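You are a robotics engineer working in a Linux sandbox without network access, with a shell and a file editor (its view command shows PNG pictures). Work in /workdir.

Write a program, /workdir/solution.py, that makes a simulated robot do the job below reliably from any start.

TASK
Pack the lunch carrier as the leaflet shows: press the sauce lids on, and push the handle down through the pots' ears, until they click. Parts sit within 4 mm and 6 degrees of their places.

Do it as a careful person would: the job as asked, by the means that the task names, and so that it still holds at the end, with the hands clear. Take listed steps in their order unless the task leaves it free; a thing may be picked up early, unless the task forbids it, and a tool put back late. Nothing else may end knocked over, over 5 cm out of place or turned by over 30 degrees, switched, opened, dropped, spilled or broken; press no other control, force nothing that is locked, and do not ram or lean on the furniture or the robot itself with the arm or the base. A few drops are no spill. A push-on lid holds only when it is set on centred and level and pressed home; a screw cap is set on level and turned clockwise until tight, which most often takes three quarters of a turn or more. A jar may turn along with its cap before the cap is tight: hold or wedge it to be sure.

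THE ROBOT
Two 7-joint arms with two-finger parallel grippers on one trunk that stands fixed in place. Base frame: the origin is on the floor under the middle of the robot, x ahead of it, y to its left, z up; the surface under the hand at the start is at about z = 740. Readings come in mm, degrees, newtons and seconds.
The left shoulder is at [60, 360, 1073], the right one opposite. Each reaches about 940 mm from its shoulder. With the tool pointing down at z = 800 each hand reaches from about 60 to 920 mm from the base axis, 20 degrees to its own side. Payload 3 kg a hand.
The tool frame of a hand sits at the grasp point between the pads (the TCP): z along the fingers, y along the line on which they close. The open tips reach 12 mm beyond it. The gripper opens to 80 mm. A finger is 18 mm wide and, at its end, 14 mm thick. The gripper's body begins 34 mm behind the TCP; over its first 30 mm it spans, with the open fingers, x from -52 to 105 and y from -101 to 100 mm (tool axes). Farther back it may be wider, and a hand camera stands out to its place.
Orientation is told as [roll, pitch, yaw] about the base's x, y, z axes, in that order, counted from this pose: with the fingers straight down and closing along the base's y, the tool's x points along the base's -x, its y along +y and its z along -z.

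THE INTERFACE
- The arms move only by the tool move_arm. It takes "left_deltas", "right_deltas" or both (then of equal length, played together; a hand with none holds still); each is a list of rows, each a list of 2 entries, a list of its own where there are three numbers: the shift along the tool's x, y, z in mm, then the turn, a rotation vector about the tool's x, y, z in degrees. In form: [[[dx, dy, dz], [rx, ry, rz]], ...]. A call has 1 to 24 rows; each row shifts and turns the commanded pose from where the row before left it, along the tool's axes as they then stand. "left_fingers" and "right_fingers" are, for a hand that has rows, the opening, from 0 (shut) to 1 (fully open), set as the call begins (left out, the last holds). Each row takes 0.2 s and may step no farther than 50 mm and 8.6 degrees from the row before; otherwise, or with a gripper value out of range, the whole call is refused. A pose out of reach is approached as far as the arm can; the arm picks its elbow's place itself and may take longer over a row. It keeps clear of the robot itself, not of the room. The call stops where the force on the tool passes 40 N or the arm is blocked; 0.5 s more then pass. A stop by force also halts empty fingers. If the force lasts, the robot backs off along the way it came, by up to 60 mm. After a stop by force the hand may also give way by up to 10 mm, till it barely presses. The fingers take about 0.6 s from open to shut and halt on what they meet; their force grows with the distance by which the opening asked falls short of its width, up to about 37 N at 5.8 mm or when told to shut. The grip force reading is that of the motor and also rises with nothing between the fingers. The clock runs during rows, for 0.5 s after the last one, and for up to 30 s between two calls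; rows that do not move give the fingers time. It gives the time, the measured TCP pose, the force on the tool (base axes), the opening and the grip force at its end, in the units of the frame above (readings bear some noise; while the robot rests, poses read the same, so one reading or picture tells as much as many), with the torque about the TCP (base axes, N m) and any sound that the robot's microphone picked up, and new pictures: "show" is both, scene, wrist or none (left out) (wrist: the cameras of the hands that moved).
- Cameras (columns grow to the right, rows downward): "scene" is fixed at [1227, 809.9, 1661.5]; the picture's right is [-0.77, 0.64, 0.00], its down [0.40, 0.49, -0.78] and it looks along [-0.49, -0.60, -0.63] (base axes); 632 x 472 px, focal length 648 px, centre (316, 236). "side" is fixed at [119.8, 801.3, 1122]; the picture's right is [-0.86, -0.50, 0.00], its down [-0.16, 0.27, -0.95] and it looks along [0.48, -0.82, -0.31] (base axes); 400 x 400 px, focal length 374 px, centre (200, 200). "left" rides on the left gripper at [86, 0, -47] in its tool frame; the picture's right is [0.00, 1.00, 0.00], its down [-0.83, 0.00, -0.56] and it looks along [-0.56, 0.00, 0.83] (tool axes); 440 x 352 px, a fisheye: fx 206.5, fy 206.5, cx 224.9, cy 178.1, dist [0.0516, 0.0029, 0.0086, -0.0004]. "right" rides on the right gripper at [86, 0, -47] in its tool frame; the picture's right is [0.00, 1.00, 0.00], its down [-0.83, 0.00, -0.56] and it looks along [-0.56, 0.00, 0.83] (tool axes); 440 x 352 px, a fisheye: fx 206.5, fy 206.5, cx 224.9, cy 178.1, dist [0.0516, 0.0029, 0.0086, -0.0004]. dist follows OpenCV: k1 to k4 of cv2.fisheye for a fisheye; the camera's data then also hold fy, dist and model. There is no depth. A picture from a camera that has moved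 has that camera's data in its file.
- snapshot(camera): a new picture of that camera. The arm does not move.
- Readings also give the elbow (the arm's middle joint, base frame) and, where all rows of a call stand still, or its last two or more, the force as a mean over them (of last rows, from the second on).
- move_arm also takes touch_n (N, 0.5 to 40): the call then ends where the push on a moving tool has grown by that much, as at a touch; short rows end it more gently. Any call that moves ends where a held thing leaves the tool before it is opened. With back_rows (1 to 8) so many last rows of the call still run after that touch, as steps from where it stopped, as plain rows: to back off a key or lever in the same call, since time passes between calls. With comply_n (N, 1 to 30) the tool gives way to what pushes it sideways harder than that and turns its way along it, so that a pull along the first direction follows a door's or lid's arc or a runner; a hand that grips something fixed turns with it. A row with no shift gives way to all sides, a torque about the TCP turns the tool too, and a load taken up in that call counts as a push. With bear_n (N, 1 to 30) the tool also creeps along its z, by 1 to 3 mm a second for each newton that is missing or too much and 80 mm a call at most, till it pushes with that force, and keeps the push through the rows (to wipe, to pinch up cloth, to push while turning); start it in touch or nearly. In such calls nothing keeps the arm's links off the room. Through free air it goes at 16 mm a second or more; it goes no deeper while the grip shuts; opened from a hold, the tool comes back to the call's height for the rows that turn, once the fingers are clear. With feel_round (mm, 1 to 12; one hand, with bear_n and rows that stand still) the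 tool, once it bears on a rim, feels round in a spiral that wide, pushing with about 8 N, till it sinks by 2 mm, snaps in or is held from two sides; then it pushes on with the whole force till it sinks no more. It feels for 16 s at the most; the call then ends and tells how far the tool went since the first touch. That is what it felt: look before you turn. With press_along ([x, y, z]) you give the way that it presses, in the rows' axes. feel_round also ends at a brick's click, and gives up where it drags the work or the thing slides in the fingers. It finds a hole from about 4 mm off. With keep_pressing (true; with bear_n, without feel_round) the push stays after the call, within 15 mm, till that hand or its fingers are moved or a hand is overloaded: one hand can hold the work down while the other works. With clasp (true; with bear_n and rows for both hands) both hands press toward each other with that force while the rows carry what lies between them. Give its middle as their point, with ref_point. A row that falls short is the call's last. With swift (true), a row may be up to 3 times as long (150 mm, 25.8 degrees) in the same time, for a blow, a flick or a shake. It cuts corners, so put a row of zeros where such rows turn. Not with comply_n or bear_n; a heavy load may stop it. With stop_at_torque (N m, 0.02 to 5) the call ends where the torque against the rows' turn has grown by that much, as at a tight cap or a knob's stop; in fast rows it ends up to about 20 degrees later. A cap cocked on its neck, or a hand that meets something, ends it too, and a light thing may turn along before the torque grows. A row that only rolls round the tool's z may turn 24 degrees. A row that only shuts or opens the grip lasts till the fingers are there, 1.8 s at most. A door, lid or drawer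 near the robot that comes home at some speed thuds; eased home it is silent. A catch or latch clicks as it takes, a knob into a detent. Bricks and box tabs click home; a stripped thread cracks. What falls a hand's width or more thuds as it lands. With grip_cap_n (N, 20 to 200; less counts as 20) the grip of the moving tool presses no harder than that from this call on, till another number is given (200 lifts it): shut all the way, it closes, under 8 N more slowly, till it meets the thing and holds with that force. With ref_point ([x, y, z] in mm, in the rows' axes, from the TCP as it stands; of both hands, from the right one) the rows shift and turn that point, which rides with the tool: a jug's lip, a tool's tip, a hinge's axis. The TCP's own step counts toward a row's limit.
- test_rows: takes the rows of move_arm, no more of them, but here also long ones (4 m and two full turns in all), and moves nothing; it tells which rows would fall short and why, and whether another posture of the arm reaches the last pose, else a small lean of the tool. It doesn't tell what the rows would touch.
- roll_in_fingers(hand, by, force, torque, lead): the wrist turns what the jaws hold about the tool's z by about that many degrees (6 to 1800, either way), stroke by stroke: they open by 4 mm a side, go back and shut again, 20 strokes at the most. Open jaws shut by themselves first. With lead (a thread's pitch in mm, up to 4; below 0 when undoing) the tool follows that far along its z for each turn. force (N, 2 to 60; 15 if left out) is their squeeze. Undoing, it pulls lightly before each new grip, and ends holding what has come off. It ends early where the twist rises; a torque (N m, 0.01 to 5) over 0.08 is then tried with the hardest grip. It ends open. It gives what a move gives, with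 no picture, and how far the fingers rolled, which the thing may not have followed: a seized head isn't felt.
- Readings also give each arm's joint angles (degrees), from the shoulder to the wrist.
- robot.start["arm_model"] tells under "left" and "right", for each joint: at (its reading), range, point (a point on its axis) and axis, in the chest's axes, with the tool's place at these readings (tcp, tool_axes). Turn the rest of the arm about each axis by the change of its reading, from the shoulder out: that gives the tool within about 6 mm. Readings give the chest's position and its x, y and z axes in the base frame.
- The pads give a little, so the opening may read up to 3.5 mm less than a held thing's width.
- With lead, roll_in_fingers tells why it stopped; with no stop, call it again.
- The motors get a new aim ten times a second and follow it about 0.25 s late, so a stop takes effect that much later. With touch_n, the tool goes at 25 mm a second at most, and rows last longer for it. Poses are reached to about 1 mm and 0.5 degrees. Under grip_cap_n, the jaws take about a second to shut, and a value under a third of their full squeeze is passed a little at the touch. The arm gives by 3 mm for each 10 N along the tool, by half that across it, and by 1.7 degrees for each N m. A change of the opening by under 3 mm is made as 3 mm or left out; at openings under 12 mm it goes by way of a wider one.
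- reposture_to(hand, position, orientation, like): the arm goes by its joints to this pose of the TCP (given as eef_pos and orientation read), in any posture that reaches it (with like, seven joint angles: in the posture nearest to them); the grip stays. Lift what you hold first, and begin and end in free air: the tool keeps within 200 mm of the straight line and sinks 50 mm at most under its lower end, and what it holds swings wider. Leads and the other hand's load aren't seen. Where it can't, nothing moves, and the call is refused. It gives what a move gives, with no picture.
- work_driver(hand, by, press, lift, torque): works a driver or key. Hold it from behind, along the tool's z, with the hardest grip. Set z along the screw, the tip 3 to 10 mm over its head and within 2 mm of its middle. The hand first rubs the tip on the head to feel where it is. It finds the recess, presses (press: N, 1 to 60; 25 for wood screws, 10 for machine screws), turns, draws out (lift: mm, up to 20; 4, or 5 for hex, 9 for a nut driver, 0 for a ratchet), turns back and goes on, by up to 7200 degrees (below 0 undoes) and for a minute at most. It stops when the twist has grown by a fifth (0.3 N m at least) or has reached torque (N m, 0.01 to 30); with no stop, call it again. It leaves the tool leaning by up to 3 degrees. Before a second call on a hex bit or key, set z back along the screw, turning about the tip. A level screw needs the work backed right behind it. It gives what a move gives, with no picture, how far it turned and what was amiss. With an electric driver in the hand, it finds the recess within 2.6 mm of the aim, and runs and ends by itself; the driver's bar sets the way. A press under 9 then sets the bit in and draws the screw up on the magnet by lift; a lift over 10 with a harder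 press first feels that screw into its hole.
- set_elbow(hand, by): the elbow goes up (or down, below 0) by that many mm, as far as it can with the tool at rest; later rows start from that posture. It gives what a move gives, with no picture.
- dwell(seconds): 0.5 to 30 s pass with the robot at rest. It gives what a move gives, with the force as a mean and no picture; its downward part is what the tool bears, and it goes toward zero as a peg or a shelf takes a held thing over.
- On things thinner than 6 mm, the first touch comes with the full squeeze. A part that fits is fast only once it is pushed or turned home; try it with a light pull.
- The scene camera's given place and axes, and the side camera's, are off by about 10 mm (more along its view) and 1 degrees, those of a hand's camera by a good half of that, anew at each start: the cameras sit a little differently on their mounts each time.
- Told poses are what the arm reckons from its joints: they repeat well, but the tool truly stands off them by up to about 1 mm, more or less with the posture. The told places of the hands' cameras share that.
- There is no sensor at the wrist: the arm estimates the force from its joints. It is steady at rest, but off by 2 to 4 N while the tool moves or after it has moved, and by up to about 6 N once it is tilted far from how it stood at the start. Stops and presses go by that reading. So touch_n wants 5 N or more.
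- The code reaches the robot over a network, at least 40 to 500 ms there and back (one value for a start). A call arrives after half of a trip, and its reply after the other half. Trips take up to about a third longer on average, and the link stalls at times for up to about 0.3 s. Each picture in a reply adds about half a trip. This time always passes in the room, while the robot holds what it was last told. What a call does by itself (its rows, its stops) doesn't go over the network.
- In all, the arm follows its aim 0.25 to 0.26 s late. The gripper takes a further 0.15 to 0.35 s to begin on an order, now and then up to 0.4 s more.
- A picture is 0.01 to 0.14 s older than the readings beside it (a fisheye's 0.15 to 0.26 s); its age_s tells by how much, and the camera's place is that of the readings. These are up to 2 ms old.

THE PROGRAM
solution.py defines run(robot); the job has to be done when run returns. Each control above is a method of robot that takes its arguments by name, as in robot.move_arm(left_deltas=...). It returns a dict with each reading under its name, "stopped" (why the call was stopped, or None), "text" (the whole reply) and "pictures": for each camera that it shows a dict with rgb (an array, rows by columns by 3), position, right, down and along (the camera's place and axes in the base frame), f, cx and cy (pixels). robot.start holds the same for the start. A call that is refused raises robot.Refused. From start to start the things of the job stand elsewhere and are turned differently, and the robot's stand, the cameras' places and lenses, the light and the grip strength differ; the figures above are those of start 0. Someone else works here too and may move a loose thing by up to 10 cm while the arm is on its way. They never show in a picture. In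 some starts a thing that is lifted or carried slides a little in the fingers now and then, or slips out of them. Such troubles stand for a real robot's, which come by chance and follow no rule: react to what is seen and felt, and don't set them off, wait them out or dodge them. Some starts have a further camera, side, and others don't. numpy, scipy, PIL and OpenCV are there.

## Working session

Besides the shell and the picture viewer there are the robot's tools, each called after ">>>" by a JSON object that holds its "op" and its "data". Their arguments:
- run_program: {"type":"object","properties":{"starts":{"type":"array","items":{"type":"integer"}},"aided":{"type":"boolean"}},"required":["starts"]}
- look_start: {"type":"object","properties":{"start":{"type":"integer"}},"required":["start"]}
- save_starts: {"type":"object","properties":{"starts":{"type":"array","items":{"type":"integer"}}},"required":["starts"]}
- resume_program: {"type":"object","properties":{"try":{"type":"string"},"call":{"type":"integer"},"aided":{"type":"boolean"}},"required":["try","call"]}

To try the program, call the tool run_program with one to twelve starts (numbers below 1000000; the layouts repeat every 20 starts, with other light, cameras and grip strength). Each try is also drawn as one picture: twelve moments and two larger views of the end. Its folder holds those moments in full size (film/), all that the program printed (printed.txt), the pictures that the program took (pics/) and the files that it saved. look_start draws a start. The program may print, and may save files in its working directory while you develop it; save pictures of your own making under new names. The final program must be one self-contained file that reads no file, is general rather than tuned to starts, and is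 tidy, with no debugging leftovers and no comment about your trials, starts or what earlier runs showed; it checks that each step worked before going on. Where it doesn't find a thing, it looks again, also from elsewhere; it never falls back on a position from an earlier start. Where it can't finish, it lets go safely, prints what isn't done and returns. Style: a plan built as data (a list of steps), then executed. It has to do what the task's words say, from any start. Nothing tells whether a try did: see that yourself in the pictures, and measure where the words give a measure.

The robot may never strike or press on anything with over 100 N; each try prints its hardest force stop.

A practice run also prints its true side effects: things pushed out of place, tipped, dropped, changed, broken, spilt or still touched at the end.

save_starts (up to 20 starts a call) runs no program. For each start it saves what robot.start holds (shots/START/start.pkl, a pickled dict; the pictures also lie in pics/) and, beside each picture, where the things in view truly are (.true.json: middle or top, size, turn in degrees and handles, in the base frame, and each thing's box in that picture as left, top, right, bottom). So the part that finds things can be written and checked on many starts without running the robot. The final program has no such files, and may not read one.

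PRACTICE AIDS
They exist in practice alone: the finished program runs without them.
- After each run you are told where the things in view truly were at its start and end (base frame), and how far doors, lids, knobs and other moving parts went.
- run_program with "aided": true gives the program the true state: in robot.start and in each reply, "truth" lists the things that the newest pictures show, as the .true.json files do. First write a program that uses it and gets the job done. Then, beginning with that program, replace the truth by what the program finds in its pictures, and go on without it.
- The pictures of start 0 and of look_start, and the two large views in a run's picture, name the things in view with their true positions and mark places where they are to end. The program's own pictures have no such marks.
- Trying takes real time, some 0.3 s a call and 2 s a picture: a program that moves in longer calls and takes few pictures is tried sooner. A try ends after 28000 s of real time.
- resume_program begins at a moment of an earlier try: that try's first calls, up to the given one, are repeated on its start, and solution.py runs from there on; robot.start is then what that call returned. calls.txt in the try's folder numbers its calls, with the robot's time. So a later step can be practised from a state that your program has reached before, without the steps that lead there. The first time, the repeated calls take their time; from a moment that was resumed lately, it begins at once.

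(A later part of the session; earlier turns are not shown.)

>>> {"op": "run_program", "data": {"starts": [400,402,405,407,409,410,412,413,414,416,417,418], "aided": true}}

```text
start 400: the program ran to its end; ended at 752 s after 388 calls; force stops 0; side effects: none; picture: runs/023_start400/film.png
truly, at the start (base frame, mm): blue carrier pot middle [640.0, -50.0, 773.0], turned -90.0 degrees; yellow carrier pot middle [683.0, 125.0, 773.0], turned -90.0 degrees; green carrier pot middle [522.0, 125.0, 773.0], turned -90.0 degrees; red carrier lid middle [727.0, 352.0, 763.0], turned 135.0 degrees; boiled potato middle [747.0, -168.0, 764.0], turned 87.0 degrees; corn cob slice middle [560.0, -175.0, 761.0], turned -90.0 degrees; boiled potato middle [821.0, -339.0, 756.0], turned 177.0 degrees; corn cob slice middle [738.0, -222.0, 761.0], turned 3.0 degrees; boiled potato middle [647.0, -175.0, 764.0], turned 10.0 degrees; corn cob slice middle [488.0, -175.0, 761.0], turned -90.0 degrees; boiled potato middle [468.0, -329.0, 764.0], turned 87.0 degrees; corn cob slice middle [488.0, -243.0, 761.0], turned -90.0 degrees; chilli sauce cup middle [560.0, 335.0, 762.0], turned -90.0 degrees; chilli sauce cup middle [560.0, 260.0, 762.0], turned -90.0 degrees; sauce cup lid middle [492.0, 397.0, 749.0], turned 92.0 degrees; sauce cup lid middle [449.0, 247.0, 752.0], turned -78.0 degrees
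truly, at the end (base frame, mm): blue carrier pot middle [641.0, -50.0, 773.0], turned -90.0 degrees; yellow carrier pot middle [640.0, -50.0, 818.0], turned -90.0 degrees; green carrier pot middle [642.0, -50.0, 863.0], turned -90.0 degrees; red carrier lid middle [643.0, -50.0, 898.0], turned 106.0 degrees; boiled potato middle [614.0, -76.0, 769.0], turned 12.0 degrees; corn cob slice middle [613.0, -24.0, 811.0], turned 15.0 degrees; boiled potato middle [614.0, -24.0, 769.0], turned -47.0 degrees; corn cob slice middle [668.0, -77.0, 811.0], turned 18.0 degrees; boiled potato middle [668.0, -23.0, 769.0], turned -35.0 degrees; corn cob slice middle [667.0, -23.0, 811.0], turned -105.0 degrees; boiled potato middle [666.0, -77.0, 769.0], turned 178.0 degrees; corn cob slice middle [615.0, -76.0, 811.0], turned -120.0 degrees; chilli sauce cup middle [642.0, -20.0, 857.0], turned -106.0 degrees; chilli sauce cup middle [641.0, -81.0, 857.0], turned -150.0 degrees; sauce cup lid middle [642.0, -20.0, 870.0], turned 92.0 degrees; sauce cup lid middle [641.0, -81.0, 870.0], turned -93.0 degrees
the green pot onto the yellow one: the right hand did not arrive: stopped in row 6 (right hand): the held thing left the tool; the commanded pose is now the measured one
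a sauce cup into each ring of the green pot: the left hand did not arrive: stopped in row 5 (left hand): the held thing left the tool; the commanded pose is now the measured one
The lunch carrier is packed.

start 402: the program ran to its end; ended at 739 s after 353 calls; force stops 0; side effects: none; picture: runs/023_start402/film.png
truly, at the start (base frame, mm): blue carrier pot middle [678.0, -46.0, 773.0], turned 178.0 degrees; yellow carrier pot middle [682.0, 124.0, 773.0], turned -90.0 degrees; green carrier pot middle [521.0, 124.0, 773.0], turned -90.0 degrees; red carrier lid middle [752.0, 321.0, 763.0], turned 107.0 degrees; boiled potato middle [536.0, -274.0, 764.0], turned 166.0 degrees; corn cob slice middle [647.0, -204.0, 761.0], turned 160.0 degrees; boiled potato middle [717.0, -244.0, 764.0], turned -40.0 degrees; corn cob slice middle [633.0, -279.0, 761.0], turned 178.0 degrees; boiled potato middle [528.0, -55.0, 764.0], turned -2.0 degrees; corn cob slice middle [481.0, -219.0, 761.0], turned 91.0 degrees; boiled potato middle [818.0, -301.0, 756.0], turned -87.0 degrees; corn cob slice middle [763.0, -373.0, 759.0], turned 21.0 degrees; chilli sauce cup middle [560.0, 334.0, 762.0], turned -90.0 degrees; chilli sauce cup middle [549.0, 268.0, 762.0], turned 86.0 degrees; sauce cup lid middle [456.0, 371.0, 751.0], turned 2.0 degrees; sauce cup lid middle [464.0, 243.0, 752.0], turned -178.0 degrees
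truly, at the end (base frame, mm): blue carrier pot middle [678.0, -46.0, 773.0], turned 177.0 degrees; yellow carrier pot middle [680.0, -46.0, 818.0], turned 177.0 degrees; green carrier pot middle [679.0, -47.0, 863.0], turned 177.0 degrees; red carrier lid middle [752.0, 321.0, 763.0], turned 107.0 degrees; boiled potato middle [708.0, -19.0, 769.0], turned 118.0 degrees; corn cob slice middle [708.0, -21.0, 811.0], turned 158.0 degrees; boiled potato middle [653.0, -18.0, 769.0], turned 79.0 degrees; corn cob slice middle [654.0, -17.0, 811.0], turned -140.0 degrees; boiled potato middle [705.0, -74.0, 769.0], turned 11.0 degrees; corn cob slice middle [705.0, -74.0, 811.0], turned 134.0 degrees; boiled potato middle [650.0, -72.0, 769.0], turned 46.0 degrees; corn cob slice middle [652.0, -70.0, 811.0], turned -89.0 degrees; chilli sauce cup middle [710.0, -50.0, 857.0], turned 178.0 degrees; chilli sauce cup middle [650.0, -47.0, 857.0], turned 127.0 degrees; sauce cup lid middle [716.0, -51.0, 874.0], turned 48.0 degrees; sauce cup lid middle [650.0, -47.0, 870.0], turned -93.0 degrees
a lid pressed onto each sauce cup: the sauce lid sits 5 mm and 0 degrees off its place
Not done: a lid pressed onto each sauce cup; the red lid onto the green pot; the handle pushed down through the ears. Reason: a sauce lid is missing.

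start 405: the program ran to its end; ended at 750 s after 346 calls; force stops 0; side effects: none; picture: runs/023_start405/film.png
truly, at the start (base frame, mm): blue carrier pot middle [640.0, -150.0, 773.0], turned -90.0 degrees; yellow carrier pot middle [683.0, 25.0, 773.0], turned -90.0 degrees; green carrier pot middle [522.0, 25.0, 773.0], turned -90.0 degrees; red carrier lid middle [709.0, 261.0, 763.0], turned 79.0 degrees; boiled potato middle [822.0, -418.0, 756.0], turned 61.0 degrees; corn cob slice middle [560.0, -275.0, 761.0], turned -90.0 degrees; boiled potato middle [718.0, -343.0, 764.0], turned -40.0 degrees; corn cob slice middle [497.0, -334.0, 761.0], turned 28.0 degrees; boiled potato middle [647.0, -275.0, 764.0], turned 10.0 degrees; corn cob slice middle [494.0, -248.0, 761.0], turned 14.0 degrees; boiled potato middle [565.0, -331.0, 764.0], turned 88.0 degrees; corn cob slice middle [467.0, -444.0, 761.0], turned -114.0 degrees; chilli sauce cup middle [553.0, 299.0, 754.0], turned 54.0 degrees; chilli sauce cup middle [560.0, 160.0, 762.0], turned -90.0 degrees; sauce cup lid middle [472.0, 260.0, 752.0], turned 18.0 degrees; sauce cup lid middle [485.0, 160.0, 752.0], turned -90.0 degrees
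truly, at the end (base frame, mm): blue carrier pot middle [642.0, -149.0, 773.0], turned -90.0 degrees; yellow carrier pot middle [644.0, -149.0, 818.0], turned -90.0 degrees; green carrier pot middle [644.0, -151.0, 863.0], turned -91.0 degrees; red carrier lid middle [645.0, -150.0, 898.0], turned 48.0 degrees; boiled potato middle [615.0, -121.0, 769.0], turned 150.0 degrees; corn cob slice middle [671.0, -122.0, 811.0], turned -91.0 degrees; boiled potato middle [614.0, -175.0, 769.0], turned -130.0 degrees; corn cob slice middle [617.0, -175.0, 811.0], turned -1.0 degrees; boiled potato middle [670.0, -122.0, 769.0], turned -35.0 degrees; corn cob slice middle [615.0, -123.0, 811.0], turned 120.0 degrees; boiled potato middle [668.0, -176.0, 769.0], turned 163.0 degrees; corn cob slice middle [671.0, -176.0, 811.0], turned -25.0 degrees; chilli sauce cup middle [645.0, -181.0, 857.0], turned 54.0 degrees; chilli sauce cup middle [643.0, -120.0, 857.0], turned -51.0 degrees; sauce cup lid middle [645.0, -181.0, 870.0], turned 3.0 degrees; sauce cup lid middle [643.0, -120.0, 870.0], turned -82.0 degrees
The lunch carrier is packed.

start 407: the program ran to its end; ended at 1109 s after 565 calls; force stops 0; side effects: none; picture: runs/023_start407/film.png
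truly, at the start (base frame, mm): blue carrier pot middle [640.0, -50.0, 773.0], turned -90.0 degrees; yellow carrier pot middle [683.0, 125.0, 773.0], turned -90.0 degrees; green carrier pot middle [474.0, 105.0, 773.0], turned -100.0 degrees; red carrier lid middle [694.0, 331.0, 763.0], turned -160.0 degrees; boiled potato middle [746.0, -219.0, 764.0], turned 153.0 degrees; corn cob slice middle [560.0, -175.0, 761.0], turned -90.0 degrees; boiled potato middle [776.0, -390.0, 757.0], turned -25.0 degrees; corn cob slice middle [560.0, -243.0, 761.0], turned -90.0 degrees; boiled potato middle [647.0, -175.0, 764.0], turned 10.0 degrees; corn cob slice middle [462.0, -144.0, 761.0], turned -42.0 degrees; boiled potato middle [646.0, -243.0, 764.0], turned 60.0 degrees; corn cob slice middle [460.0, -306.0, 761.0], turned -98.0 degrees; chilli sauce cup middle [476.0, 399.0, 754.0], turned 2.0 degrees; chilli sauce cup middle [568.0, 293.0, 762.0], turned -19.0 degrees; sauce cup lid middle [485.0, 335.0, 752.0], turned -90.0 degrees; sauce cup lid middle [485.0, 260.0, 752.0], turned -90.0 degrees
truly, at the end (base frame, mm): blue carrier pot middle [642.0, -49.0, 773.0], turned -90.0 degrees; yellow carrier pot middle [642.0, -49.0, 818.0], turned -90.0 degrees; green carrier pot middle [642.0, -49.0, 863.0], turned -91.0 degrees; red carrier lid middle [643.0, -49.0, 898.0], turned 170.0 degrees; boiled potato middle [613.0, -76.0, 769.0], turned 63.0 degrees; corn cob slice middle [615.0, -75.0, 811.0], turned -90.0 degrees; boiled potato middle [613.0, -22.0, 769.0], turned 108.0 degrees; corn cob slice middle [615.0, -23.0, 811.0], turned 0.0 degrees; boiled potato middle [669.0, -22.0, 769.0], turned -40.0 degrees; corn cob slice middle [670.0, -22.0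, 811.0], turned -58.0 degrees; boiled potato middle [668.0, -76.0, 769.0], turned 90.0 degrees; corn cob slice middle [668.0, -77.0, 811.0], turned -59.0 degrees; chilli sauce cup middle [643.0, -20.0, 857.0], turned -14.0 degrees; chilli sauce cup middle [642.0, -80.0, 857.0], turned -78.0 degrees; sauce cup lid middle [643.0, -20.0, 870.0], turned -142.0 degrees; sauce cup lid middle [642.0, -80.0, 870.0], turned -105.0 degrees
a potato into each quarter of the blue pot: the right hand did not arrive: stopped in row 6 (right hand): the held thing left the tool; the commanded pose is now the measured one
the yellow pot onto the blue one: the yellow pot is not where it was seen
a corn slice into each quarter of the yellow pot: the corn slice does not go down to its place
a corn slice into each quarter of the yellow pot: the corn slice does not go down to its place
The lunch carrier is packed.

start 409: the program ran to its end; ended at 972 s after 456 calls; force stops 0; side effects: none; picture: runs/023_start409/film.png
truly, at the start (base frame, mm): blue carrier pot middle [606.0, -58.0, 773.0], turned -170.0 degrees; yellow carrier pot middle [683.0, 125.0, 773.0], turned -90.0 degrees; green carrier pot middle [522.0, 125.0, 773.0], turned -90.0 degrees; red carrier lid middle [755.0, 330.0, 763.0], turned 67.0 degrees; boiled potato middle [825.0, -345.0, 757.0], turned 170.0 degrees; corn cob slice middle [560.0, -175.0, 761.0], turned -90.0 degrees; boiled potato middle [674.0, -245.0, 764.0], turned -86.0 degrees; corn cob slice middle [751.0, -178.0, 761.0], turned -25.0 degrees; boiled potato middle [647.0, -175.0, 764.0], turned 10.0 degrees; corn cob slice middle [475.0, -174.0, 761.0], turned -157.0 degrees; boiled potato middle [598.0, -249.0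, 764.0], turned 11.0 degrees; corn cob slice middle [540.0, -235.0, 761.0], turned 2.0 degrees; chilli sauce cup middle [560.0, 335.0, 762.0], turned -90.0 degrees; chilli sauce cup middle [573.0, 273.0, 762.0], turned -78.0 degrees; sauce cup lid middle [454.0, 397.0, 749.0], turned 85.0 degrees; sauce cup lid middle [475.0, 259.0, 752.0], turned -145.0 degrees
truly, at the end (base frame, mm): blue carrier pot middle [608.0, -58.0, 773.0], turned -170.0 degrees; yellow carrier pot middle [608.0, -58.0, 818.0], turned -170.0 degrees; green carrier pot middle [608.0, -59.0, 863.0], turned -169.0 degrees; red carrier lid middle [608.0, -60.0, 898.0], turned 33.0 degrees; boiled potato middle [587.0, -89.0, 769.0], turned 28.0 degrees; corn cob slice middle [576.0, -37.0, 811.0], turned -20.0 degrees; boiled potato middle [641.0, -80.0, 769.0], turned -45.0 degrees; corn cob slice middle [588.0, -88.0, 811.0], turned -104.0 degrees; corn cob slice middle [640.0, -80.0, 811.0], turned -56.0 degrees; boiled potato middle [631.0, -24.0, 769.0], turned 66.0 degrees; corn cob slice middle [630.0, -27.0, 811.0], turned 12.0 degrees; chilli sauce cup middle [640.0, -53.0, 857.0], turned 176.0 degrees; chilli sauce cup middle [580.0, -65.0, 857.0], turned 160.0 degrees; sauce cup lid middle [640.0, -53.0, 870.0], turned 6.0 degrees; sauce cup lid middle [580.0, -65.0, 870.0], turned 121.0 degrees; carrier handle middle [608.0, -58.0, 862.0], turned 10.0 degrees
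a sauce cup into each ring of the green pot: the left hand did not arrive: stopped in row 12 (left hand): the held thing left the tool; the commanded pose is now the measured one
a sauce cup into each ring of the green pot: the left hand did not arrive: stopped in row 3 (left hand): the held thing left the tool; the commanded pose is now the measured one
The lunch carrier is packed.

start 410: the program ran to its end; ended at 680 s after 368 calls; force stops 0; side effects: none; picture: runs/023_start410/film.png
truly, at the start (base frame, mm): blue carrier pot middle [640.0, -200.0, 773.0], turned -90.0 degrees; yellow carrier pot middle [683.0, -25.0, 773.0], turned -90.0 degrees; green carrier pot middle [522.0, -25.0, 773.0], turned -90.0 degrees; red carrier lid middle [679.0, 193.0, 763.0], turned 164.0 degrees; boiled potato middle [747.0, -292.0, 764.0], turned 57.0 degrees; corn cob slice middle [602.0, -405.0, 761.0], turned 102.0 degrees; boiled potato middle [669.0, -358.0, 764.0], turned -1.0 degrees; corn cob slice middle [755.0, -525.0, 761.0], turned -168.0 degrees; boiled potato middle [583.0, -323.0, 764.0], turned -37.0 degrees; corn cob slice middle [469.0, -458.0, 761.0], turned -6.0 degrees; boiled potato middle [485.0, -298.0, 764.0], turned 9.0 degrees; corn cob slice middle [488.0, -366.0, 761.0], turned -21.0 degrees; chilli sauce cup middle [560.0, 185.0, 762.0], turned -90.0 degrees; chilli sauce cup middle [560.0, 110.0, 762.0], turned -90.0 degrees; sauce cup lid middle [478.0, 234.0, 751.0], turned 72.0 degrees; sauce cup lid middle [468.0, 148.0, 752.0], turned -66.0 degrees
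truly, at the end (base frame, mm): blue carrier pot middle [641.0, -200.0, 773.0], turned -90.0 degrees; yellow carrier pot middle [641.0, -199.0, 818.0], turned -89.0 degrees; green carrier pot middle [642.0, -200.0, 863.0], turned -90.0 degrees; red carrier lid middle [643.0, -199.0, 898.0], turned 105.0 degrees; boiled potato middle [614.0, -172.0, 769.0], turned 71.0 degrees; corn cob slice middle [670.0, -173.0, 811.0], turned 88.0 degrees; boiled potato middle [615.0, -227.0, 769.0], turned -46.0 degrees; corn cob slice middle [668.0, -226.0, 811.0], turned -137.0 degrees; boiled potato middle [669.0, -172.0, 769.0], turned -51.0 degrees; corn cob slice middle [615.0, -227.0, 811.0], turned 40.0 degrees; boiled potato middle [667.0, -227.0, 769.0], turned 85.0 degrees; corn cob slice middle [614.0, -173.0, 811.0], turned 85.0 degrees; chilli sauce cup middle [644.0, -230.0, 857.0], turned -179.0 degrees; chilli sauce cup middle [641.0, -170.0, 857.0], turned -55.0 degrees; sauce cup lid middle [644.0, -230.0, 870.0], turned 74.0 degrees; sauce cup lid middle [641.0, -170.0, 870.0], turned -65.0 degrees
The lunch carrier is packed.

start 412: the program ran to its end; ended at 648 s after 338 calls; force stops 0; side effects: none; picture: runs/023_start412/film.png
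truly, at the start (base frame, mm): blue carrier pot middle [640.0, -50.0, 773.0], turned -90.0 degrees; yellow carrier pot middle [683.0, 125.0, 773.0], turned -90.0 degrees; green carrier pot middle [522.0, 125.0, 773.0], turned -90.0 degrees; red carrier lid middle [751.0, 317.0, 763.0], turned 174.0 degrees; boiled potato middle [731.0, -172.0, 764.0], turned 95.0 degrees; corn cob slice middle [560.0, -175.0, 761.0], turned -90.0 degrees; boiled potato middle [756.0, -333.0, 764.0], turned -119.0 degrees; corn cob slice middle [560.0, -243.0, 761.0], turned -90.0 degrees; boiled potato middle [647.0, -175.0, 764.0], turned 10.0 degrees; corn cob slice middle [463.0, -201.0, 761.0], turned 37.0 degrees; boiled potato middle [688.0, -243.0, 764.0], turned -84.0 degrees; corn cob slice middle [465.0, -318.0, 761.0], turned 142.0 degrees; chilli sauce cup middle [569.0, 392.0, 759.0], turned -63.0 degrees; chilli sauce cup middle [604.0, 262.0, 762.0], turned 58.0 degrees; sauce cup lid middle [490.0, 350.0, 752.0], turned 152.0 degrees; sauce cup lid middle [436.0, 260.0, 751.0], turned -104.0 degrees
truly, at the end (base frame, mm): blue carrier pot middle [641.0, -50.0, 773.0], turned -90.0 degrees; yellow carrier pot middle [641.0, -51.0, 818.0], turned -90.0 degrees; green carrier pot middle [642.0, -50.0, 863.0], turned -90.0 degrees; red carrier lid middle [643.0, -51.0, 898.0], turned 144.0 degrees; boiled potato middle [616.0, -76.0, 769.0], turned 5.0 degrees; corn cob slice middle [613.0, -25.0, 811.0], turned -14.0 degrees; boiled potato middle [666.0, -78.0, 769.0], turned -120.0 degrees; corn cob slice middle [614.0, -78.0, 811.0], turned -135.0 degrees; boiled potato middle [670.0, -23.0, 769.0], turned -35.0 degrees; corn cob slice middle [668.0, -25.0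, 811.0], turned 37.0 degrees; boiled potato middle [615.0, -23.0, 769.0], turned -8.0 degrees; corn cob slice middle [667.0, -79.0, 811.0], turned -98.0 degrees; chilli sauce cup middle [643.0, -20.0, 857.0], turned -63.0 degrees; chilli sauce cup middle [643.0, -81.0, 857.0], turned -6.0 degrees; sauce cup lid middle [643.0, -81.0, 870.0], turned 146.0 degrees; sauce cup lid middle [643.0, -20.0, 870.0], turned 173.0 degrees
The lunch carrier is packed.

start 413: the program ran to its end; ended at 777 s after 358 calls; force stops 0; side effects: none; picture: runs/023_start413/film.png
truly, at the start (base frame, mm): blue carrier pot middle [640.0, -150.0, 773.0], turned -90.0 degrees; yellow carrier pot middle [683.0, 25.0, 773.0], turned -90.0 degrees; green carrier pot middle [522.0, 25.0, 773.0], turned -90.0 degrees; red carrier lid middle [773.0, 209.0, 762.0], turned -29.0 degrees; boiled potato middle [828.0, -447.0, 758.0], turned -169.0 degrees; corn cob slice middle [470.0, -429.0, 761.0], turned -4.0 degrees; boiled potato middle [736.0, -310.0, 764.0], turned -128.0 degrees; corn cob slice middle [558.0, -320.0, 761.0], turned -123.0 degrees; boiled potato middle [647.0, -275.0, 764.0], turned 10.0 degrees; corn cob slice middle [496.0, -245.0, 761.0], turned 53.0 degrees; boiled potato middle [646.0, -343.0, 764.0], turned 60.0 degrees; corn cob slice middle [474.0, -340.0, 761.0], turned -143.0 degrees; chilli sauce cup middle [564.0, 289.0, 759.0], turned -22.0 degrees; chilli sauce cup middle [560.0, 160.0, 762.0], turned -90.0 degrees; sauce cup lid middle [468.0, 277.0, 752.0], turned 80.0 degrees; sauce cup lid middle [478.0, 176.0, 752.0], turned 140.0 degrees
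truly, at the end (base frame, mm): blue carrier pot middle [641.0, -150.0, 773.0], turned -90.0 degrees; yellow carrier pot middle [641.0, -149.0, 818.0], turned -90.0 degrees; green carrier pot middle [642.0, -148.0, 863.0], turned -90.0 degrees; red carrier lid middle [644.0, -148.0, 898.0], turned -27.0 degrees; boiled potato middle [667.0, -174.0, 771.0], turned 115.0 degrees; corn cob slice middle [668.0, -176.0, 811.0], turned 101.0 degrees; boiled potato middle [614.0, -175.0, 769.0], turned 157.0 degrees; corn cob slice middle [668.0, -122.0, 811.0], turned -123.0 degrees; boiled potato middle [670.0, -122.0, 769.0], turned -35.0 degrees; corn cob slice middle [614.0, -122.0, 811.0], turned 157.0 degrees; boiled potato middle [614.0, -122.0, 769.0], turned 150.0 degrees; corn cob slice middle [614.0, -175.0, 811.0], turned -158.0 degrees; chilli sauce cup middle [644.0, -178.0, 857.0], turned -144.0 degrees; chilli sauce cup middle [643.0, -119.0, 857.0], turned -46.0 degrees; sauce cup lid middle [643.0, -119.0, 870.0], turned 36.0 degrees; sauce cup lid middle [644.0, -178.0, 870.0], turned 129.0 degrees
The lunch carrier is packed.

start 414: the program ran to its end; ended at 731 s after 338 calls; force stops 0; side effects: none; picture: runs/023_start414/film.png
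truly, at the start (base frame, mm): blue carrier pot middle [585.0, -46.0, 773.0], turned -178.0 degrees; yellow carrier pot middle [683.0, 125.0, 773.0], turned -90.0 degrees; green carrier pot middle [522.0, 125.0, 773.0], turned -90.0 degrees; red carrier lid middle [762.0, 328.0, 763.0], turned 102.0 degrees; boiled potato middle [718.0, -176.0, 764.0], turned -90.0 degrees; corn cob slice middle [461.0, -332.0, 761.0], turned 29.0 degrees; boiled potato middle [753.0, -291.0, 764.0], turned 50.0 degrees; corn cob slice middle [584.0, -239.0, 761.0], turned 169.0 degrees; boiled potato middle [647.0, -175.0, 764.0], turned 10.0 degrees; corn cob slice middle [488.0, -175.0, 761.0], turned -90.0 degrees; boiled potato middle [646.0, -243.0, 764.0], turned 60.0 degrees; corn cob slice middle [508.0, -262.0, 761.0], turned -176.0 degrees; chilli sauce cup middle [635.0, 351.0, 762.0], turned 81.0 degrees; chilli sauce cup middle [560.0, 260.0, 762.0], turned -90.0 degrees; sauce cup lid middle [447.0, 376.0, 750.0], turned -133.0 degrees; sauce cup lid middle [466.0, 253.0, 752.0], turned 96.0 degrees
truly, at the end (base frame, mm): blue carrier pot middle [586.0, -47.0, 773.0], turned -178.0 degrees; yellow carrier pot middle [586.0, -47.0, 818.0], turned -177.0 degrees; green carrier pot middle [586.0, -47.0, 863.0], turned -178.0 degrees; red carrier lid middle [585.0, -46.0, 898.0], turned 104.0 degrees; boiled potato middle [556.0, -21.0, 769.0], turned 47.0 degrees; corn cob slice middle [612.0, -18.0, 811.0], turned 47.0 degrees; boiled potato middle [561.0, -74.0, 769.0], turned -38.0 degrees; corn cob slice middle [557.0, -21.0, 811.0], turned -98.0 degrees; boiled potato middle [613.0, -73.0, 769.0], turned 27.0 degrees; corn cob slice middle [613.0, -73.0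, 811.0], turned -12.0 degrees; boiled potato middle [612.0, -17.0, 769.0], turned 77.0 degrees; corn cob slice middle [561.0, -75.0, 811.0], turned 156.0 degrees; chilli sauce cup middle [615.0, -48.0, 857.0], turned 8.0 degrees; chilli sauce cup middle [556.0, -50.0, 857.0], turned 2.0 degrees; sauce cup lid middle [556.0, -50.0, 870.0], turned -73.0 degrees; sauce cup lid middle [615.0, -48.0, 870.0], turned -172.0 degrees
The lunch carrier is packed.

start 416: the program ran to its end; ended at 1140 s after 499 calls; force stops 0; side effects: none; picture: runs/023_start416/film.png
truly, at the start (base frame, mm): blue carrier pot middle [640.0, -50.0, 773.0], turned -90.0 degrees; yellow carrier pot middle [683.0, 125.0, 773.0], turned -90.0 degrees; green carrier pot middle [481.0, 96.0, 773.0], turned -84.0 degrees; red carrier lid middle [770.0, 352.0, 762.0], turned 3.0 degrees; boiled potato middle [718.0, -176.0, 764.0], turned -90.0 degrees; corn cob slice middle [558.0, -273.0, 761.0], turned 116.0 degrees; boiled potato middle [733.0, -303.0, 764.0], turned 140.0 degrees; corn cob slice middle [463.0, -327.0, 761.0], turned 59.0 degrees; boiled potato middle [647.0, -175.0, 764.0], turned 10.0 degrees; corn cob slice middle [488.0, -175.0, 761.0], turned -90.0 degrees; boiled potato middle [624.0, -264.0, 764.0], turned -178.0 degrees; corn cob slice middle [488.0, -243.0, 761.0], turned -90.0 degrees; chilli sauce cup middle [555.0, 369.0, 762.0], turned 87.0 degrees; chilli sauce cup middle [507.0, 249.0, 762.0], turned -5.0 degrees; sauce cup lid middle [635.0, 258.0, 752.0], turned -131.0 degrees; sauce cup lid middle [428.0, -68.0, 750.0], turned -108.0 degrees
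truly, at the end (base frame, mm): blue carrier pot middle [640.0, -52.0, 773.0], turned -91.0 degrees; yellow carrier pot middle [640.0, -52.0, 818.0], turned -91.0 degrees; green carrier pot middle [641.0, -53.0, 863.0], turned -92.0 degrees; red carrier lid middle [641.0, -53.0, 898.0], turned 1.0 degrees; boiled potato middle [614.0, -77.0, 769.0], turned 179.0 degrees; corn cob slice middle [613.0, -77.0, 811.0], turned 70.0 degrees; boiled potato middle [667.0, -23.0, 769.0], turned 140.0 degrees; corn cob slice middle [666.0, -79.0, 811.0], turned 163.0 degrees; boiled potato middle [666.0, -79.0, 771.0], turned -59.0 degrees; corn cob slice middle [613.0, -25.0, 811.0], turned -16.0 degrees; boiled potato middle [613.0, -24.0, 771.0], turned -154.0 degrees; corn cob slice middle [668.0, -25.0, 811.0], turned -76.0 degrees; chilli sauce cup middle [640.0, -83.0, 857.0], turned 49.0 degrees; chilli sauce cup middle [642.0, -21.0, 857.0], turned -18.0 degrees; sauce cup lid middle [642.0, -21.0, 870.0], turned 165.0 degrees; sauce cup lid middle [640.0, -83.0, 870.0], turned 177.0 degrees
a potato into each quarter of the blue pot: the right hand did not arrive: stopped in row 8 (right hand): the held thing left the tool; the commanded pose is now the measured one
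a potato into each quarter of the blue pot: the right hand did not arrive: stopped in row 4 (right hand): the held thing left the tool; the commanded pose is now the measured one
a potato into each quarter of the blue pot: the fingers missed the potato
a sauce cup into each ring of the green pot: the left hand did not arrive: stopped in row 18 (left hand): the held thing left the tool; the commanded pose is now the measured one
The lunch carrier is packed.

start 417: the program ran to its end; ended at 791 s after 391 calls; force stops 0; side effects: none; picture: runs/023_start417/film.png
truly, at the start (base frame, mm): blue carrier pot middle [587.0, -205.0, 773.0], turned -172.0 degrees; yellow carrier pot middle [684.0, -20.0, 773.0], turned -90.0 degrees; green carrier pot middle [490.0, -24.0, 773.0], turned -92.0 degrees; red carrier lid middle [738.0, 199.0, 763.0], turned 61.0 degrees; boiled potato middle [745.0, -312.0, 764.0], turned -22.0 degrees; corn cob slice middle [516.0, -394.0, 761.0], turned -146.0 degrees; boiled potato middle [741.0, -375.0, 764.0], turned -113.0 degrees; corn cob slice middle [477.0, -499.0, 761.0], turned 176.0 degrees; boiled potato middle [650.0, -320.0, 764.0], turned 10.0 degrees; corn cob slice middle [571.0, -327.0, 761.0], turned 130.0 degrees; boiled potato middle [623.0, -411.0, 764.0], turned -160.0 degrees; corn cob slice middle [777.0, -489.0, 757.0], turned -168.0 degrees; chilli sauce cup middle [551.0, 231.0, 762.0], turned -61.0 degrees; chilli sauce cup middle [560.0, 114.0, 762.0], turned -90.0 degrees; sauce cup lid middle [461.0, 215.0, 752.0], turned 60.0 degrees; sauce cup lid middle [485.0, 113.0, 752.0], turned -90.0 degrees
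truly, at the end (base frame, mm): blue carrier pot middle [588.0, -205.0, 773.0], turned -172.0 degrees; yellow carrier pot middle [589.0, -204.0, 818.0], turned -172.0 degrees; green carrier pot middle [589.0, -205.0, 863.0], turned -172.0 degrees; red carrier lid middle [589.0, -205.0, 898.0], turned 22.0 degrees; boiled potato middle [565.0, -236.0, 769.0], turned -89.0 degrees; corn cob slice middle [612.0, -174.0, 811.0], turned -122.0 degrees; boiled potato middle [556.0, -182.0, 769.0], turned -15.0 degrees; corn cob slice middle [558.0, -181.0, 811.0], turned -55.0 degrees; boiled potato middle [620.0, -230.0, 769.0], turned -131.0 degrees; corn cob slice middle [621.0, -227.0, 811.0], turned 18.0 degrees; boiled potato middle [611.0, -173.0, 769.0], turned 179.0 degrees; corn cob slice middle [566.0, -235.0, 811.0], turned 166.0 degrees; chilli sauce cup middle [560.0, -209.0, 857.0], turned 11.0 degrees; chilli sauce cup middle [620.0, -200.0, 857.0], turned -126.0 degrees; sauce cup lid middle [560.0, -209.0, 870.0], turned -46.0 degrees; sauce cup lid middle [620.0, -200.0, 870.0], turned 159.0 degrees
a sauce cup into each ring of the green pot: the right hand did not arrive: stopped in row 13 (right hand): the held thing left the tool; the commanded pose is now the measured one
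the red lid onto the green pot: the left hand did not arrive: stopped in row 1 (left hand): the held thing left the tool; the commanded pose is now the measured one
The lunch carrier is packed.

start 418: the program ran to its end; ended at 681 s after 339 calls; force stops 0; side effects: none; picture: runs/023_start418/film.png
truly, at the start (base frame, mm): blue carrier pot middle [640.0, -50.0, 773.0], turned -90.0 degrees; yellow carrier pot middle [683.0, 125.0, 773.0], turned -90.0 degrees; green carrier pot middle [522.0, 125.0, 773.0], turned -90.0 degrees; red carrier lid middle [685.0, 394.0, 762.0], turned 75.0 degrees; boiled potato middle [827.0, -333.0, 757.0], turned 93.0 degrees; corn cob slice middle [560.0, -175.0, 761.0], turned -90.0 degrees; boiled potato middle [744.0, -156.0, 764.0], turned -109.0 degrees; corn cob slice middle [462.0, -340.0, 761.0], turned -180.0 degrees; boiled potato middle [647.0, -175.0, 764.0], turned 10.0 degrees; corn cob slice middle [488.0, -175.0, 761.0], turned -90.0 degrees; boiled potato middle [729.0, -260.0, 764.0], turned -34.0 degrees; corn cob slice middle [527.0, -264.0, 761.0], turned 55.0 degrees; chilli sauce cup middle [585.0, 262.0, 762.0], turned -54.0 degrees; chilli sauce cup middle [485.0, 390.0, 759.0], turned 23.0 degrees; sauce cup lid middle [676.0, 253.0, 752.0], turned 34.0 degrees; sauce cup lid middle [471.0, 262.0, 752.0], turned 3.0 degrees
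truly, at the end (base frame, mm): blue carrier pot middle [641.0, -50.0, 773.0], turned -90.0 degrees; yellow carrier pot middle [641.0, -50.0, 818.0], turned -90.0 degrees; green carrier pot middle [642.0, -49.0, 863.0], turned -89.0 degrees; red carrier lid middle [642.0, -51.0, 898.0], turned 17.0 degrees; boiled potato middle [667.0, -24.0, 770.0], turned 108.0 degrees; corn cob slice middle [614.0, -23.0, 811.0], turned 15.0 degrees; boiled potato middle [616.0, -23.0, 769.0], turned 71.0 degrees; corn cob slice middle [669.0, -78.0, 811.0], turned -90.0 degrees; boiled potato middle [614.0, -78.0, 769.0], turned 100.0 degrees; corn cob slice middle [667.0, -23.0, 811.0], turned -105.0 degrees; boiled potato middle [668.0, -78.0, 769.0], turned -34.0 degrees; corn cob slice middle [616.0, -76.0, 811.0], turned 10.0 degrees; chilli sauce cup middle [643.0, -80.0, 857.0], turned -115.0 degrees; chilli sauce cup middle [643.0, -19.0, 857.0], turned 24.0 degrees; sauce cup lid middle [643.0, -19.0, 870.0], turned 17.0 degrees; sauce cup lid middle [643.0, -80.0, 870.0], turned -5.0 degrees
The lunch carrier is packed.
```

```bash
cd /workdir/dev; L=/workdir/runs/023_start402/log.txt; n=$(grep -n 'TAG take.*sauce lid' $L | sed -n 2p | cut -d: -f1); sed -n "$n,\$p" $L | grep -v "'show'" | cut -c1-190 | head -75; grep 'CHECK sauce cup\|CHECK green' $L
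```

```text
TAG take left cost 36 sauce lid[456.4 369.7 748. ]y0.0t0.0 pick [456.4 369.7 760.8]rpy[  0.  -0. -60.] put [710.5 -50.1 880.4]rpy[ 0.  0. -3.]
   #271 l t567 n15  {'fingers': 0.76} [457.1, 369.8, 890.7] [0.2, -0.3, -60.2] F [-0.3, -1.8, 1.3] g 60.5 0.1
   #273 l t570 n6   [457.8, 370.0, 800.8] [0.0, 0.0, -60.2] F [1.0, 0.6, 2.9] g 60.5 0.1
   #275 l t572 n2   [455.5, 375.8, 776.6] [-2.5, -12.5, -59.8] F [0.6, -1.1, 2.2] g 60.5 0.0
   #276 l t574 n7  {'touch_n': 7} [457.4, 372.5, 759.4] [-2.6, -12.5, -59.7] F [0.6, 0.8, 1.1] g 60.5 0.2 stopped in row 7 (left hand): the force on the tool changed by as much as was asked;
   #277 l t577 n5  {'grip_cap_n': 20.0, 'fingers': 0.0} [456.5, 373.1, 759.7] [-2.5, -12.5, -59.3] F [-0.6, 0.4, 0.7] g 49.9 17.5
   #278 l t579 n6   [455.7, 372.5, 783.6] [-2.5, -12.5, -59.3] F [-0.3, -1.1, 2.1] g 49.9 17.7
TOOK True sauce lid[456.7 369.5 745.1]y-59.4t12.8 | true-est [ 0.6 -1.4 27.6] tilt 18
TAG set sauce lid
   #279 l t583 n18   [712.5, -49.6, 942.1] [-0.2, 0.1, -3.2] F [0.7, 0.5, 2.6] g 49.9 17.3
HOLD sauce lid slide 4.4 agree 0.43 used True | true-est [ 2.3 -0.5 -1.4] tilt 7
FOLLOW True green pot[680.  -47.3 838.2]y-3.0t0.1 moved [ 0.7 -0.2] -0.0 agree 0.81 | true-est [-1.1  0.3 -0.2] tilt 0 yaw -0.0
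   #281 l t585 n1   [711.7, -50.3, 925.2] [-0.2, 0.1, -3.3] F [-0.3, -0.2, 3.8] g 49.9 17.5
   #282 l t586 n2   [712.0, -50.0, 900.5] [-0.2, 0.1, -3.3] F [0.3, -1.7, 3.3] g 49.9 17.7
   #283 l t589 n9  {'touch_n': 7} [713.0, -50.7, 883.4] [-0.5, 0.0, -3.3] F [-0.8, -0.4, 7.8] g 49.9 16.7
LOWER short 3.1 end [710.9 -50.7 867.6]y-3.0t0.1 is [712.1 -50.7 873.2]y-3.0t0.4
   #284 l t590 n3   [712.8, -51.0, 883.9] [0.6, 0.3, -3.3] F [0.4, -0.2, 3.9] g 49.9 16.9
   #285 l t591 n1  {'touch_n': 7} [714.0, -50.9, 882.9] [-0.4, 0.3, -3.2] F [-1.0, -1.3, 6.6] g 49.9 17.2
THREAD True calls 5 is [713.  -50.9 872.7]y-2.9t0.4
   #286 l t594 n5  {'fingers': 0.68} [714.0, -50.7, 882.9] [-0.5, 0.3, -3.2] F [-0.3, -0.8, 2.5] g 53.9 0.0
   #287 l t596 n7   [714.8, -50.1, 925.5] [-0.5, 0.3, -3.2] F [-0.5, -0.4, 3.1] g 53.9 0.0
TAG inspect sauce lid
   #288 l t599 n13   [746.3, 7.5, 967.3] [0.1, 17.9, 60.1] F [0.1, -0.8, 1.4] g 53.9 0.0
FOLLOW True green pot[679.5 -47.6 838.2]y-2.7t0.1 moved [-0.5 -0.4] 0.2 agree 0.80 | true-est [-0.6  0.6 -0.2] tilt 0 yaw -0.3
CHECK sauce lid err [-5.4 -0.   0. ]y-0.0t0.0 agree 0.78 shift [-1.6  0.6] | true-est [0.6 0.2 1.9] tilt 11
PRINT a lid pressed onto each sauce cup: the sauce lid sits 5 mm and 0 degrees off its place
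   #290 l t602 n5  {'fingers': 0.75} [745.9, 7.3, 966.5] [0.1, 17.8, 60.1] F [-0.2, -0.5, 1.6] g 60.1 0.1
   #291 l t604 n6   [753.5, 19.1, 1009.5] [0.1, 17.8, 60.1] F [0.9, -0.3, 1.1] g 60.1 0.0
TAG survey sauce lid
   #292 l t609 n18   [479.1, 519.6, 1041.5] [0.3, -0.1, 0.1] F [0.2, -0.4, 0.1] g 60.1 0.2
   #293 r t612 n14  {'fingers': 1.0} [621.1, -140.0, 1009.4] [0.1, 15.1, -0.2] F [-1.7, -1.6, 0.6] g 80.1 0.0
   #295 r t616 n9  {'fingers': 1.0} [620.6, -360.1, 1009.7] [0.3, 15.0, -0.2] F [-0.2, 1.1, 0.2] g 80.1 0.1
   #297 r t619 n9  {'fingers': 1.0} [620.5, -579.8, 1009.3] [0.3, 15.1, -0.2] F [-0.6, 1.6, 0.4] g 80.1 0.0
   #299 r t622 n7   [480.1, -519.3, 1039.6] [-0.2, -0.1, 0.1] F [-0.4, -0.7, 0.8] g 80.1 0.1
   #300 l t626 n17  {'fingers': 1.0} [620.0, -19.7, 1009.5] [0.3, 15.2, 0.4] F [-0.7, 0.6, 1.8] g 80.1 0.1
   #302 l t630 n8  {'fingers': 1.0} [620.0, 179.8, 1010.5] [0.1, 15.1, 0.3] F [1.2, -1.2, 1.9] g 80.1 0.0
   #304 l t634 n9  {'fingers': 1.0} [619.6, 379.8, 1010.9] [0.1, 15.1, 0.3] F [-0.2, -1.0, 0.8] g 80.1 0.0
FOLLOW True green pot[678.6 -47.5 838.2]y-2.7t0.1 moved [-0.5  0.2] 0.0 agree 0.74 | true-est [ 0.4  0.5 -0.2] tilt 0 yaw -0.3
   #306 l t640 n15   [739.8, 14.6, 966.8] [0.1, 18.1, 74.9] F [0.2, 0.3, 1.4] g 80.1 0.0
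   #308 l t643 n6   [666.8, 12.8, 966.9] [0.0, 17.7, 59.8] F [1.1, -0.3, 1.9] g 80.1 0.0
FOLLOW True green pot[679.  -47.5 838.2]y-3.0t0.1 moved [ 0.4 -0.1] -0.3 agree 0.81 | true-est [-0.   0.5 -0.2] tilt 0 yaw -0.0
   #310 l t648 n17   [479.9, 519.4, 1039.8] [-0.1, 0.1, -0.3] F [-2.4, -1.4, 2.2] g 80.1 0.1
   #311 r t652 n15  {'fingers': 1.0} [538.9, -59.1, 999.1] [-0.2, -0.1, 0.2] F [-1.7, 0.8, -0.3] g 80.1 0.1
   #313 r t655 n8  {'fingers': 1.0} [540.0, -239.6, 999.2] [-0.1, 0.0, 0.2] F [-0.7, 1.2, -0.4] g 80.1 0.0
   #315 r t658 n8  {'fingers': 1.0} [539.2, -419.5, 999.7] [-0.1, 0.0, 0.1] F [0.1, 0.3, -0.1] g 80.1 0.0
   #317 r t662 n8  {'fingers': 1.0} [539.4, -600.2, 999.4] [-0.1, 0.0, 0.2] F [-0.7, 0.3, 1.0] g 80.1 0.1
   #319 r t665 n6   [479.6, -519.0, 1039.5] [0.0, 0.0, 0.0] F [-0.1, -1.5, -1.3] g 80.1 0.0
   #320 l t668 n15  {'fingers': 1.0} [539.4, 59.3, 998.9] [0.0, 0.0, -0.1] F [-1.2, -0.4, 1.6] g 80.1 0.0
   #322 l t672 n8  {'fingers': 1.0} [539.4, 239.8, 999.7] [-0.2, 0.0, -0.1] F [0.9, 0.0, 1.8] g 80.1 0.1
   #324 l t675 n8  {'fingers': 1.0} [539.7, 419.9, 999.6] [-0.2, 0.0, -0.1] F [-0.7, -1.5, 1.3] g 80.1 0.1
FOLLOW True green pot[678.6 -47.5 838.2]y-3.5t0.1 moved [-0.4  0.1] -0.5 agree 0.74 | true-est [ 0.4  0.5 -0.2] tilt 0 yaw 0.5
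   #326 l t682 n15   [739.9, 15.0, 966.0] [0.1, 17.7, 74.7] F [0.8, 0.6, 2.6] g 80.1 0.1
   #328 l t685 n6   [666.9, 13.9, 966.7] [-0.2, 17.8, 59.8] F [0.9, 0.4, 2.0] g 80.1 0.0
FOLLOW True green pot[678.9 -47.6 838.2]y-3.0t0.1 moved [ 0.4 -0.1] 0.5 agree 0.83 | true-est [ 0.   0.6 -0.2] tilt 0 yaw -0.0
   #330 l t690 n17   [479.8, 520.1, 1038.9] [-0.2, 0.1, 0.1] F [-0.6, -0.1, 2.0] g 80.1 0.0
   #331 r t694 n15  {'fingers': 1.0} [719.9, -139.6, 1000.1] [0.0, -4.5, 0.1] F [-1.0, 0.1, 0.1] g 80.1 0.0
   #333 r t697 n8  {'fingers': 1.0} [719.6, -320.3, 999.8] [0.1, -5.3, 0.2] F [0.7, 0.3, 1.1] g 80.1 0.1
   #335 r t701 n8  {'fingers': 1.0} [719.6, -499.9, 999.5] [0.1, -4.9, 0.0] F [0.7, 0.6, 0.7] g 80.1 0.2
   #337 r t704 n8  {'fingers': 1.0} [718.8, -680.3, 999.2] [0.2, -4.9, 0.0] F [1.2, 0.1, 0.8] g 80.1 0.0
   #339 r t708 n11   [480.1, -519.4, 1039.7] [0.0, -0.3, -0.3] F [1.3, -1.4, 0.7] g 80.1 0.0
   #340 l t712 n17  {'fingers': 1.0} [719.4, 60.0, 999.3] [0.0, -5.0, 0.2] F [-0.4, 1.8, 1.1] g 80.1 0.1
   #342 l t715 n8  {'fingers': 1.0} [719.7, 239.1, 999.0] [-0.1, -5.1, 0.2] F [0.2, -0.1, 2.3] g 80.1 0.1
   #344 l t719 n8  {'fingers': 1.0} [720.0, 419.8, 998.8] [-0.2, -5.0, -0.3] F [-0.9, 0.2, 1.1] g 80.1 0.0
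FOLLOW True green pot[678.6 -47.4 838.2]y-3.2t0.1 moved [-0.3  0.2] -0.3 agree 0.71 | true-est [ 0.4  0.4 -0.2] tilt 0 yaw 0.2
   #346 l t726 n15   [740.3, 14.2, 966.9] [0.2, 18.0, 74.8] F [0.2, 0.0, 1.4] g 80.1 0.1
   #348 l t729 n6   [666.7, 12.9, 966.1] [-0.3, 17.9, 59.8] F [1.1, -0.7, 2.3] g 80.1 0.0
FOLLOW True green pot[679.  -47.7 838.2]y-3.0t0.1 moved [ 0.4 -0.2] 0.2 agree 0.79 | true-est [-0.1  0.7 -0.2] tilt 0 yaw -0.0
PRINT Not done: a lid pressed onto each sauce cup; the red lid onto the green pot; the handle pushed down through the ears. Reason: a sauce lid is missing.
   #350 l t732 n5  {'fingers': 1.0} [666.9, 13.1, 966.3] [-0.3, 17.9, 59.9] F [1.3, -0.5, 2.0] g 80.1 0.1
   #351 l t734 n7   [673.7, 25.1, 1009.4] [-0.3, 17.9, 59.9] F [-0.8, -0.3, 0.9] g 80.1 0.0
   #352 r t735 n1   [480.2, -519.6, 1039.4] [0.0, -0.2, -0.3] F [0.8, -1.0, 0.2] g 80.1 0.0
   #353 l t739 n17   [480.1, 520.1, 1041.2] [0.0, 0.1, 0.1] F [0.6, -1.1, 0.7] g 80.1 0.0
cpu 31.8
CHECK green pot err [0.1 0.1 0. ]y-0.0t0.0 agree 0.90 shift [-1.  -0.1] | true-est [ 0.3  0.  -0.2] tilt 0 yaw -0.3
CHECK sauce cup err [ 1.2 -1.4 -0. ]y-0.0t0.0 agree 0.91 shift [-1.4  0.2] | true-est [-0.1  1.3  0.4] tilt 0
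CHECK sauce cup err [ 0.2 -0.1  0. ]y-0.0t0.0 agree 0.92 shift [-1.2  0.3] | true-est [-0.6  0.1  0.3] tilt 0
```

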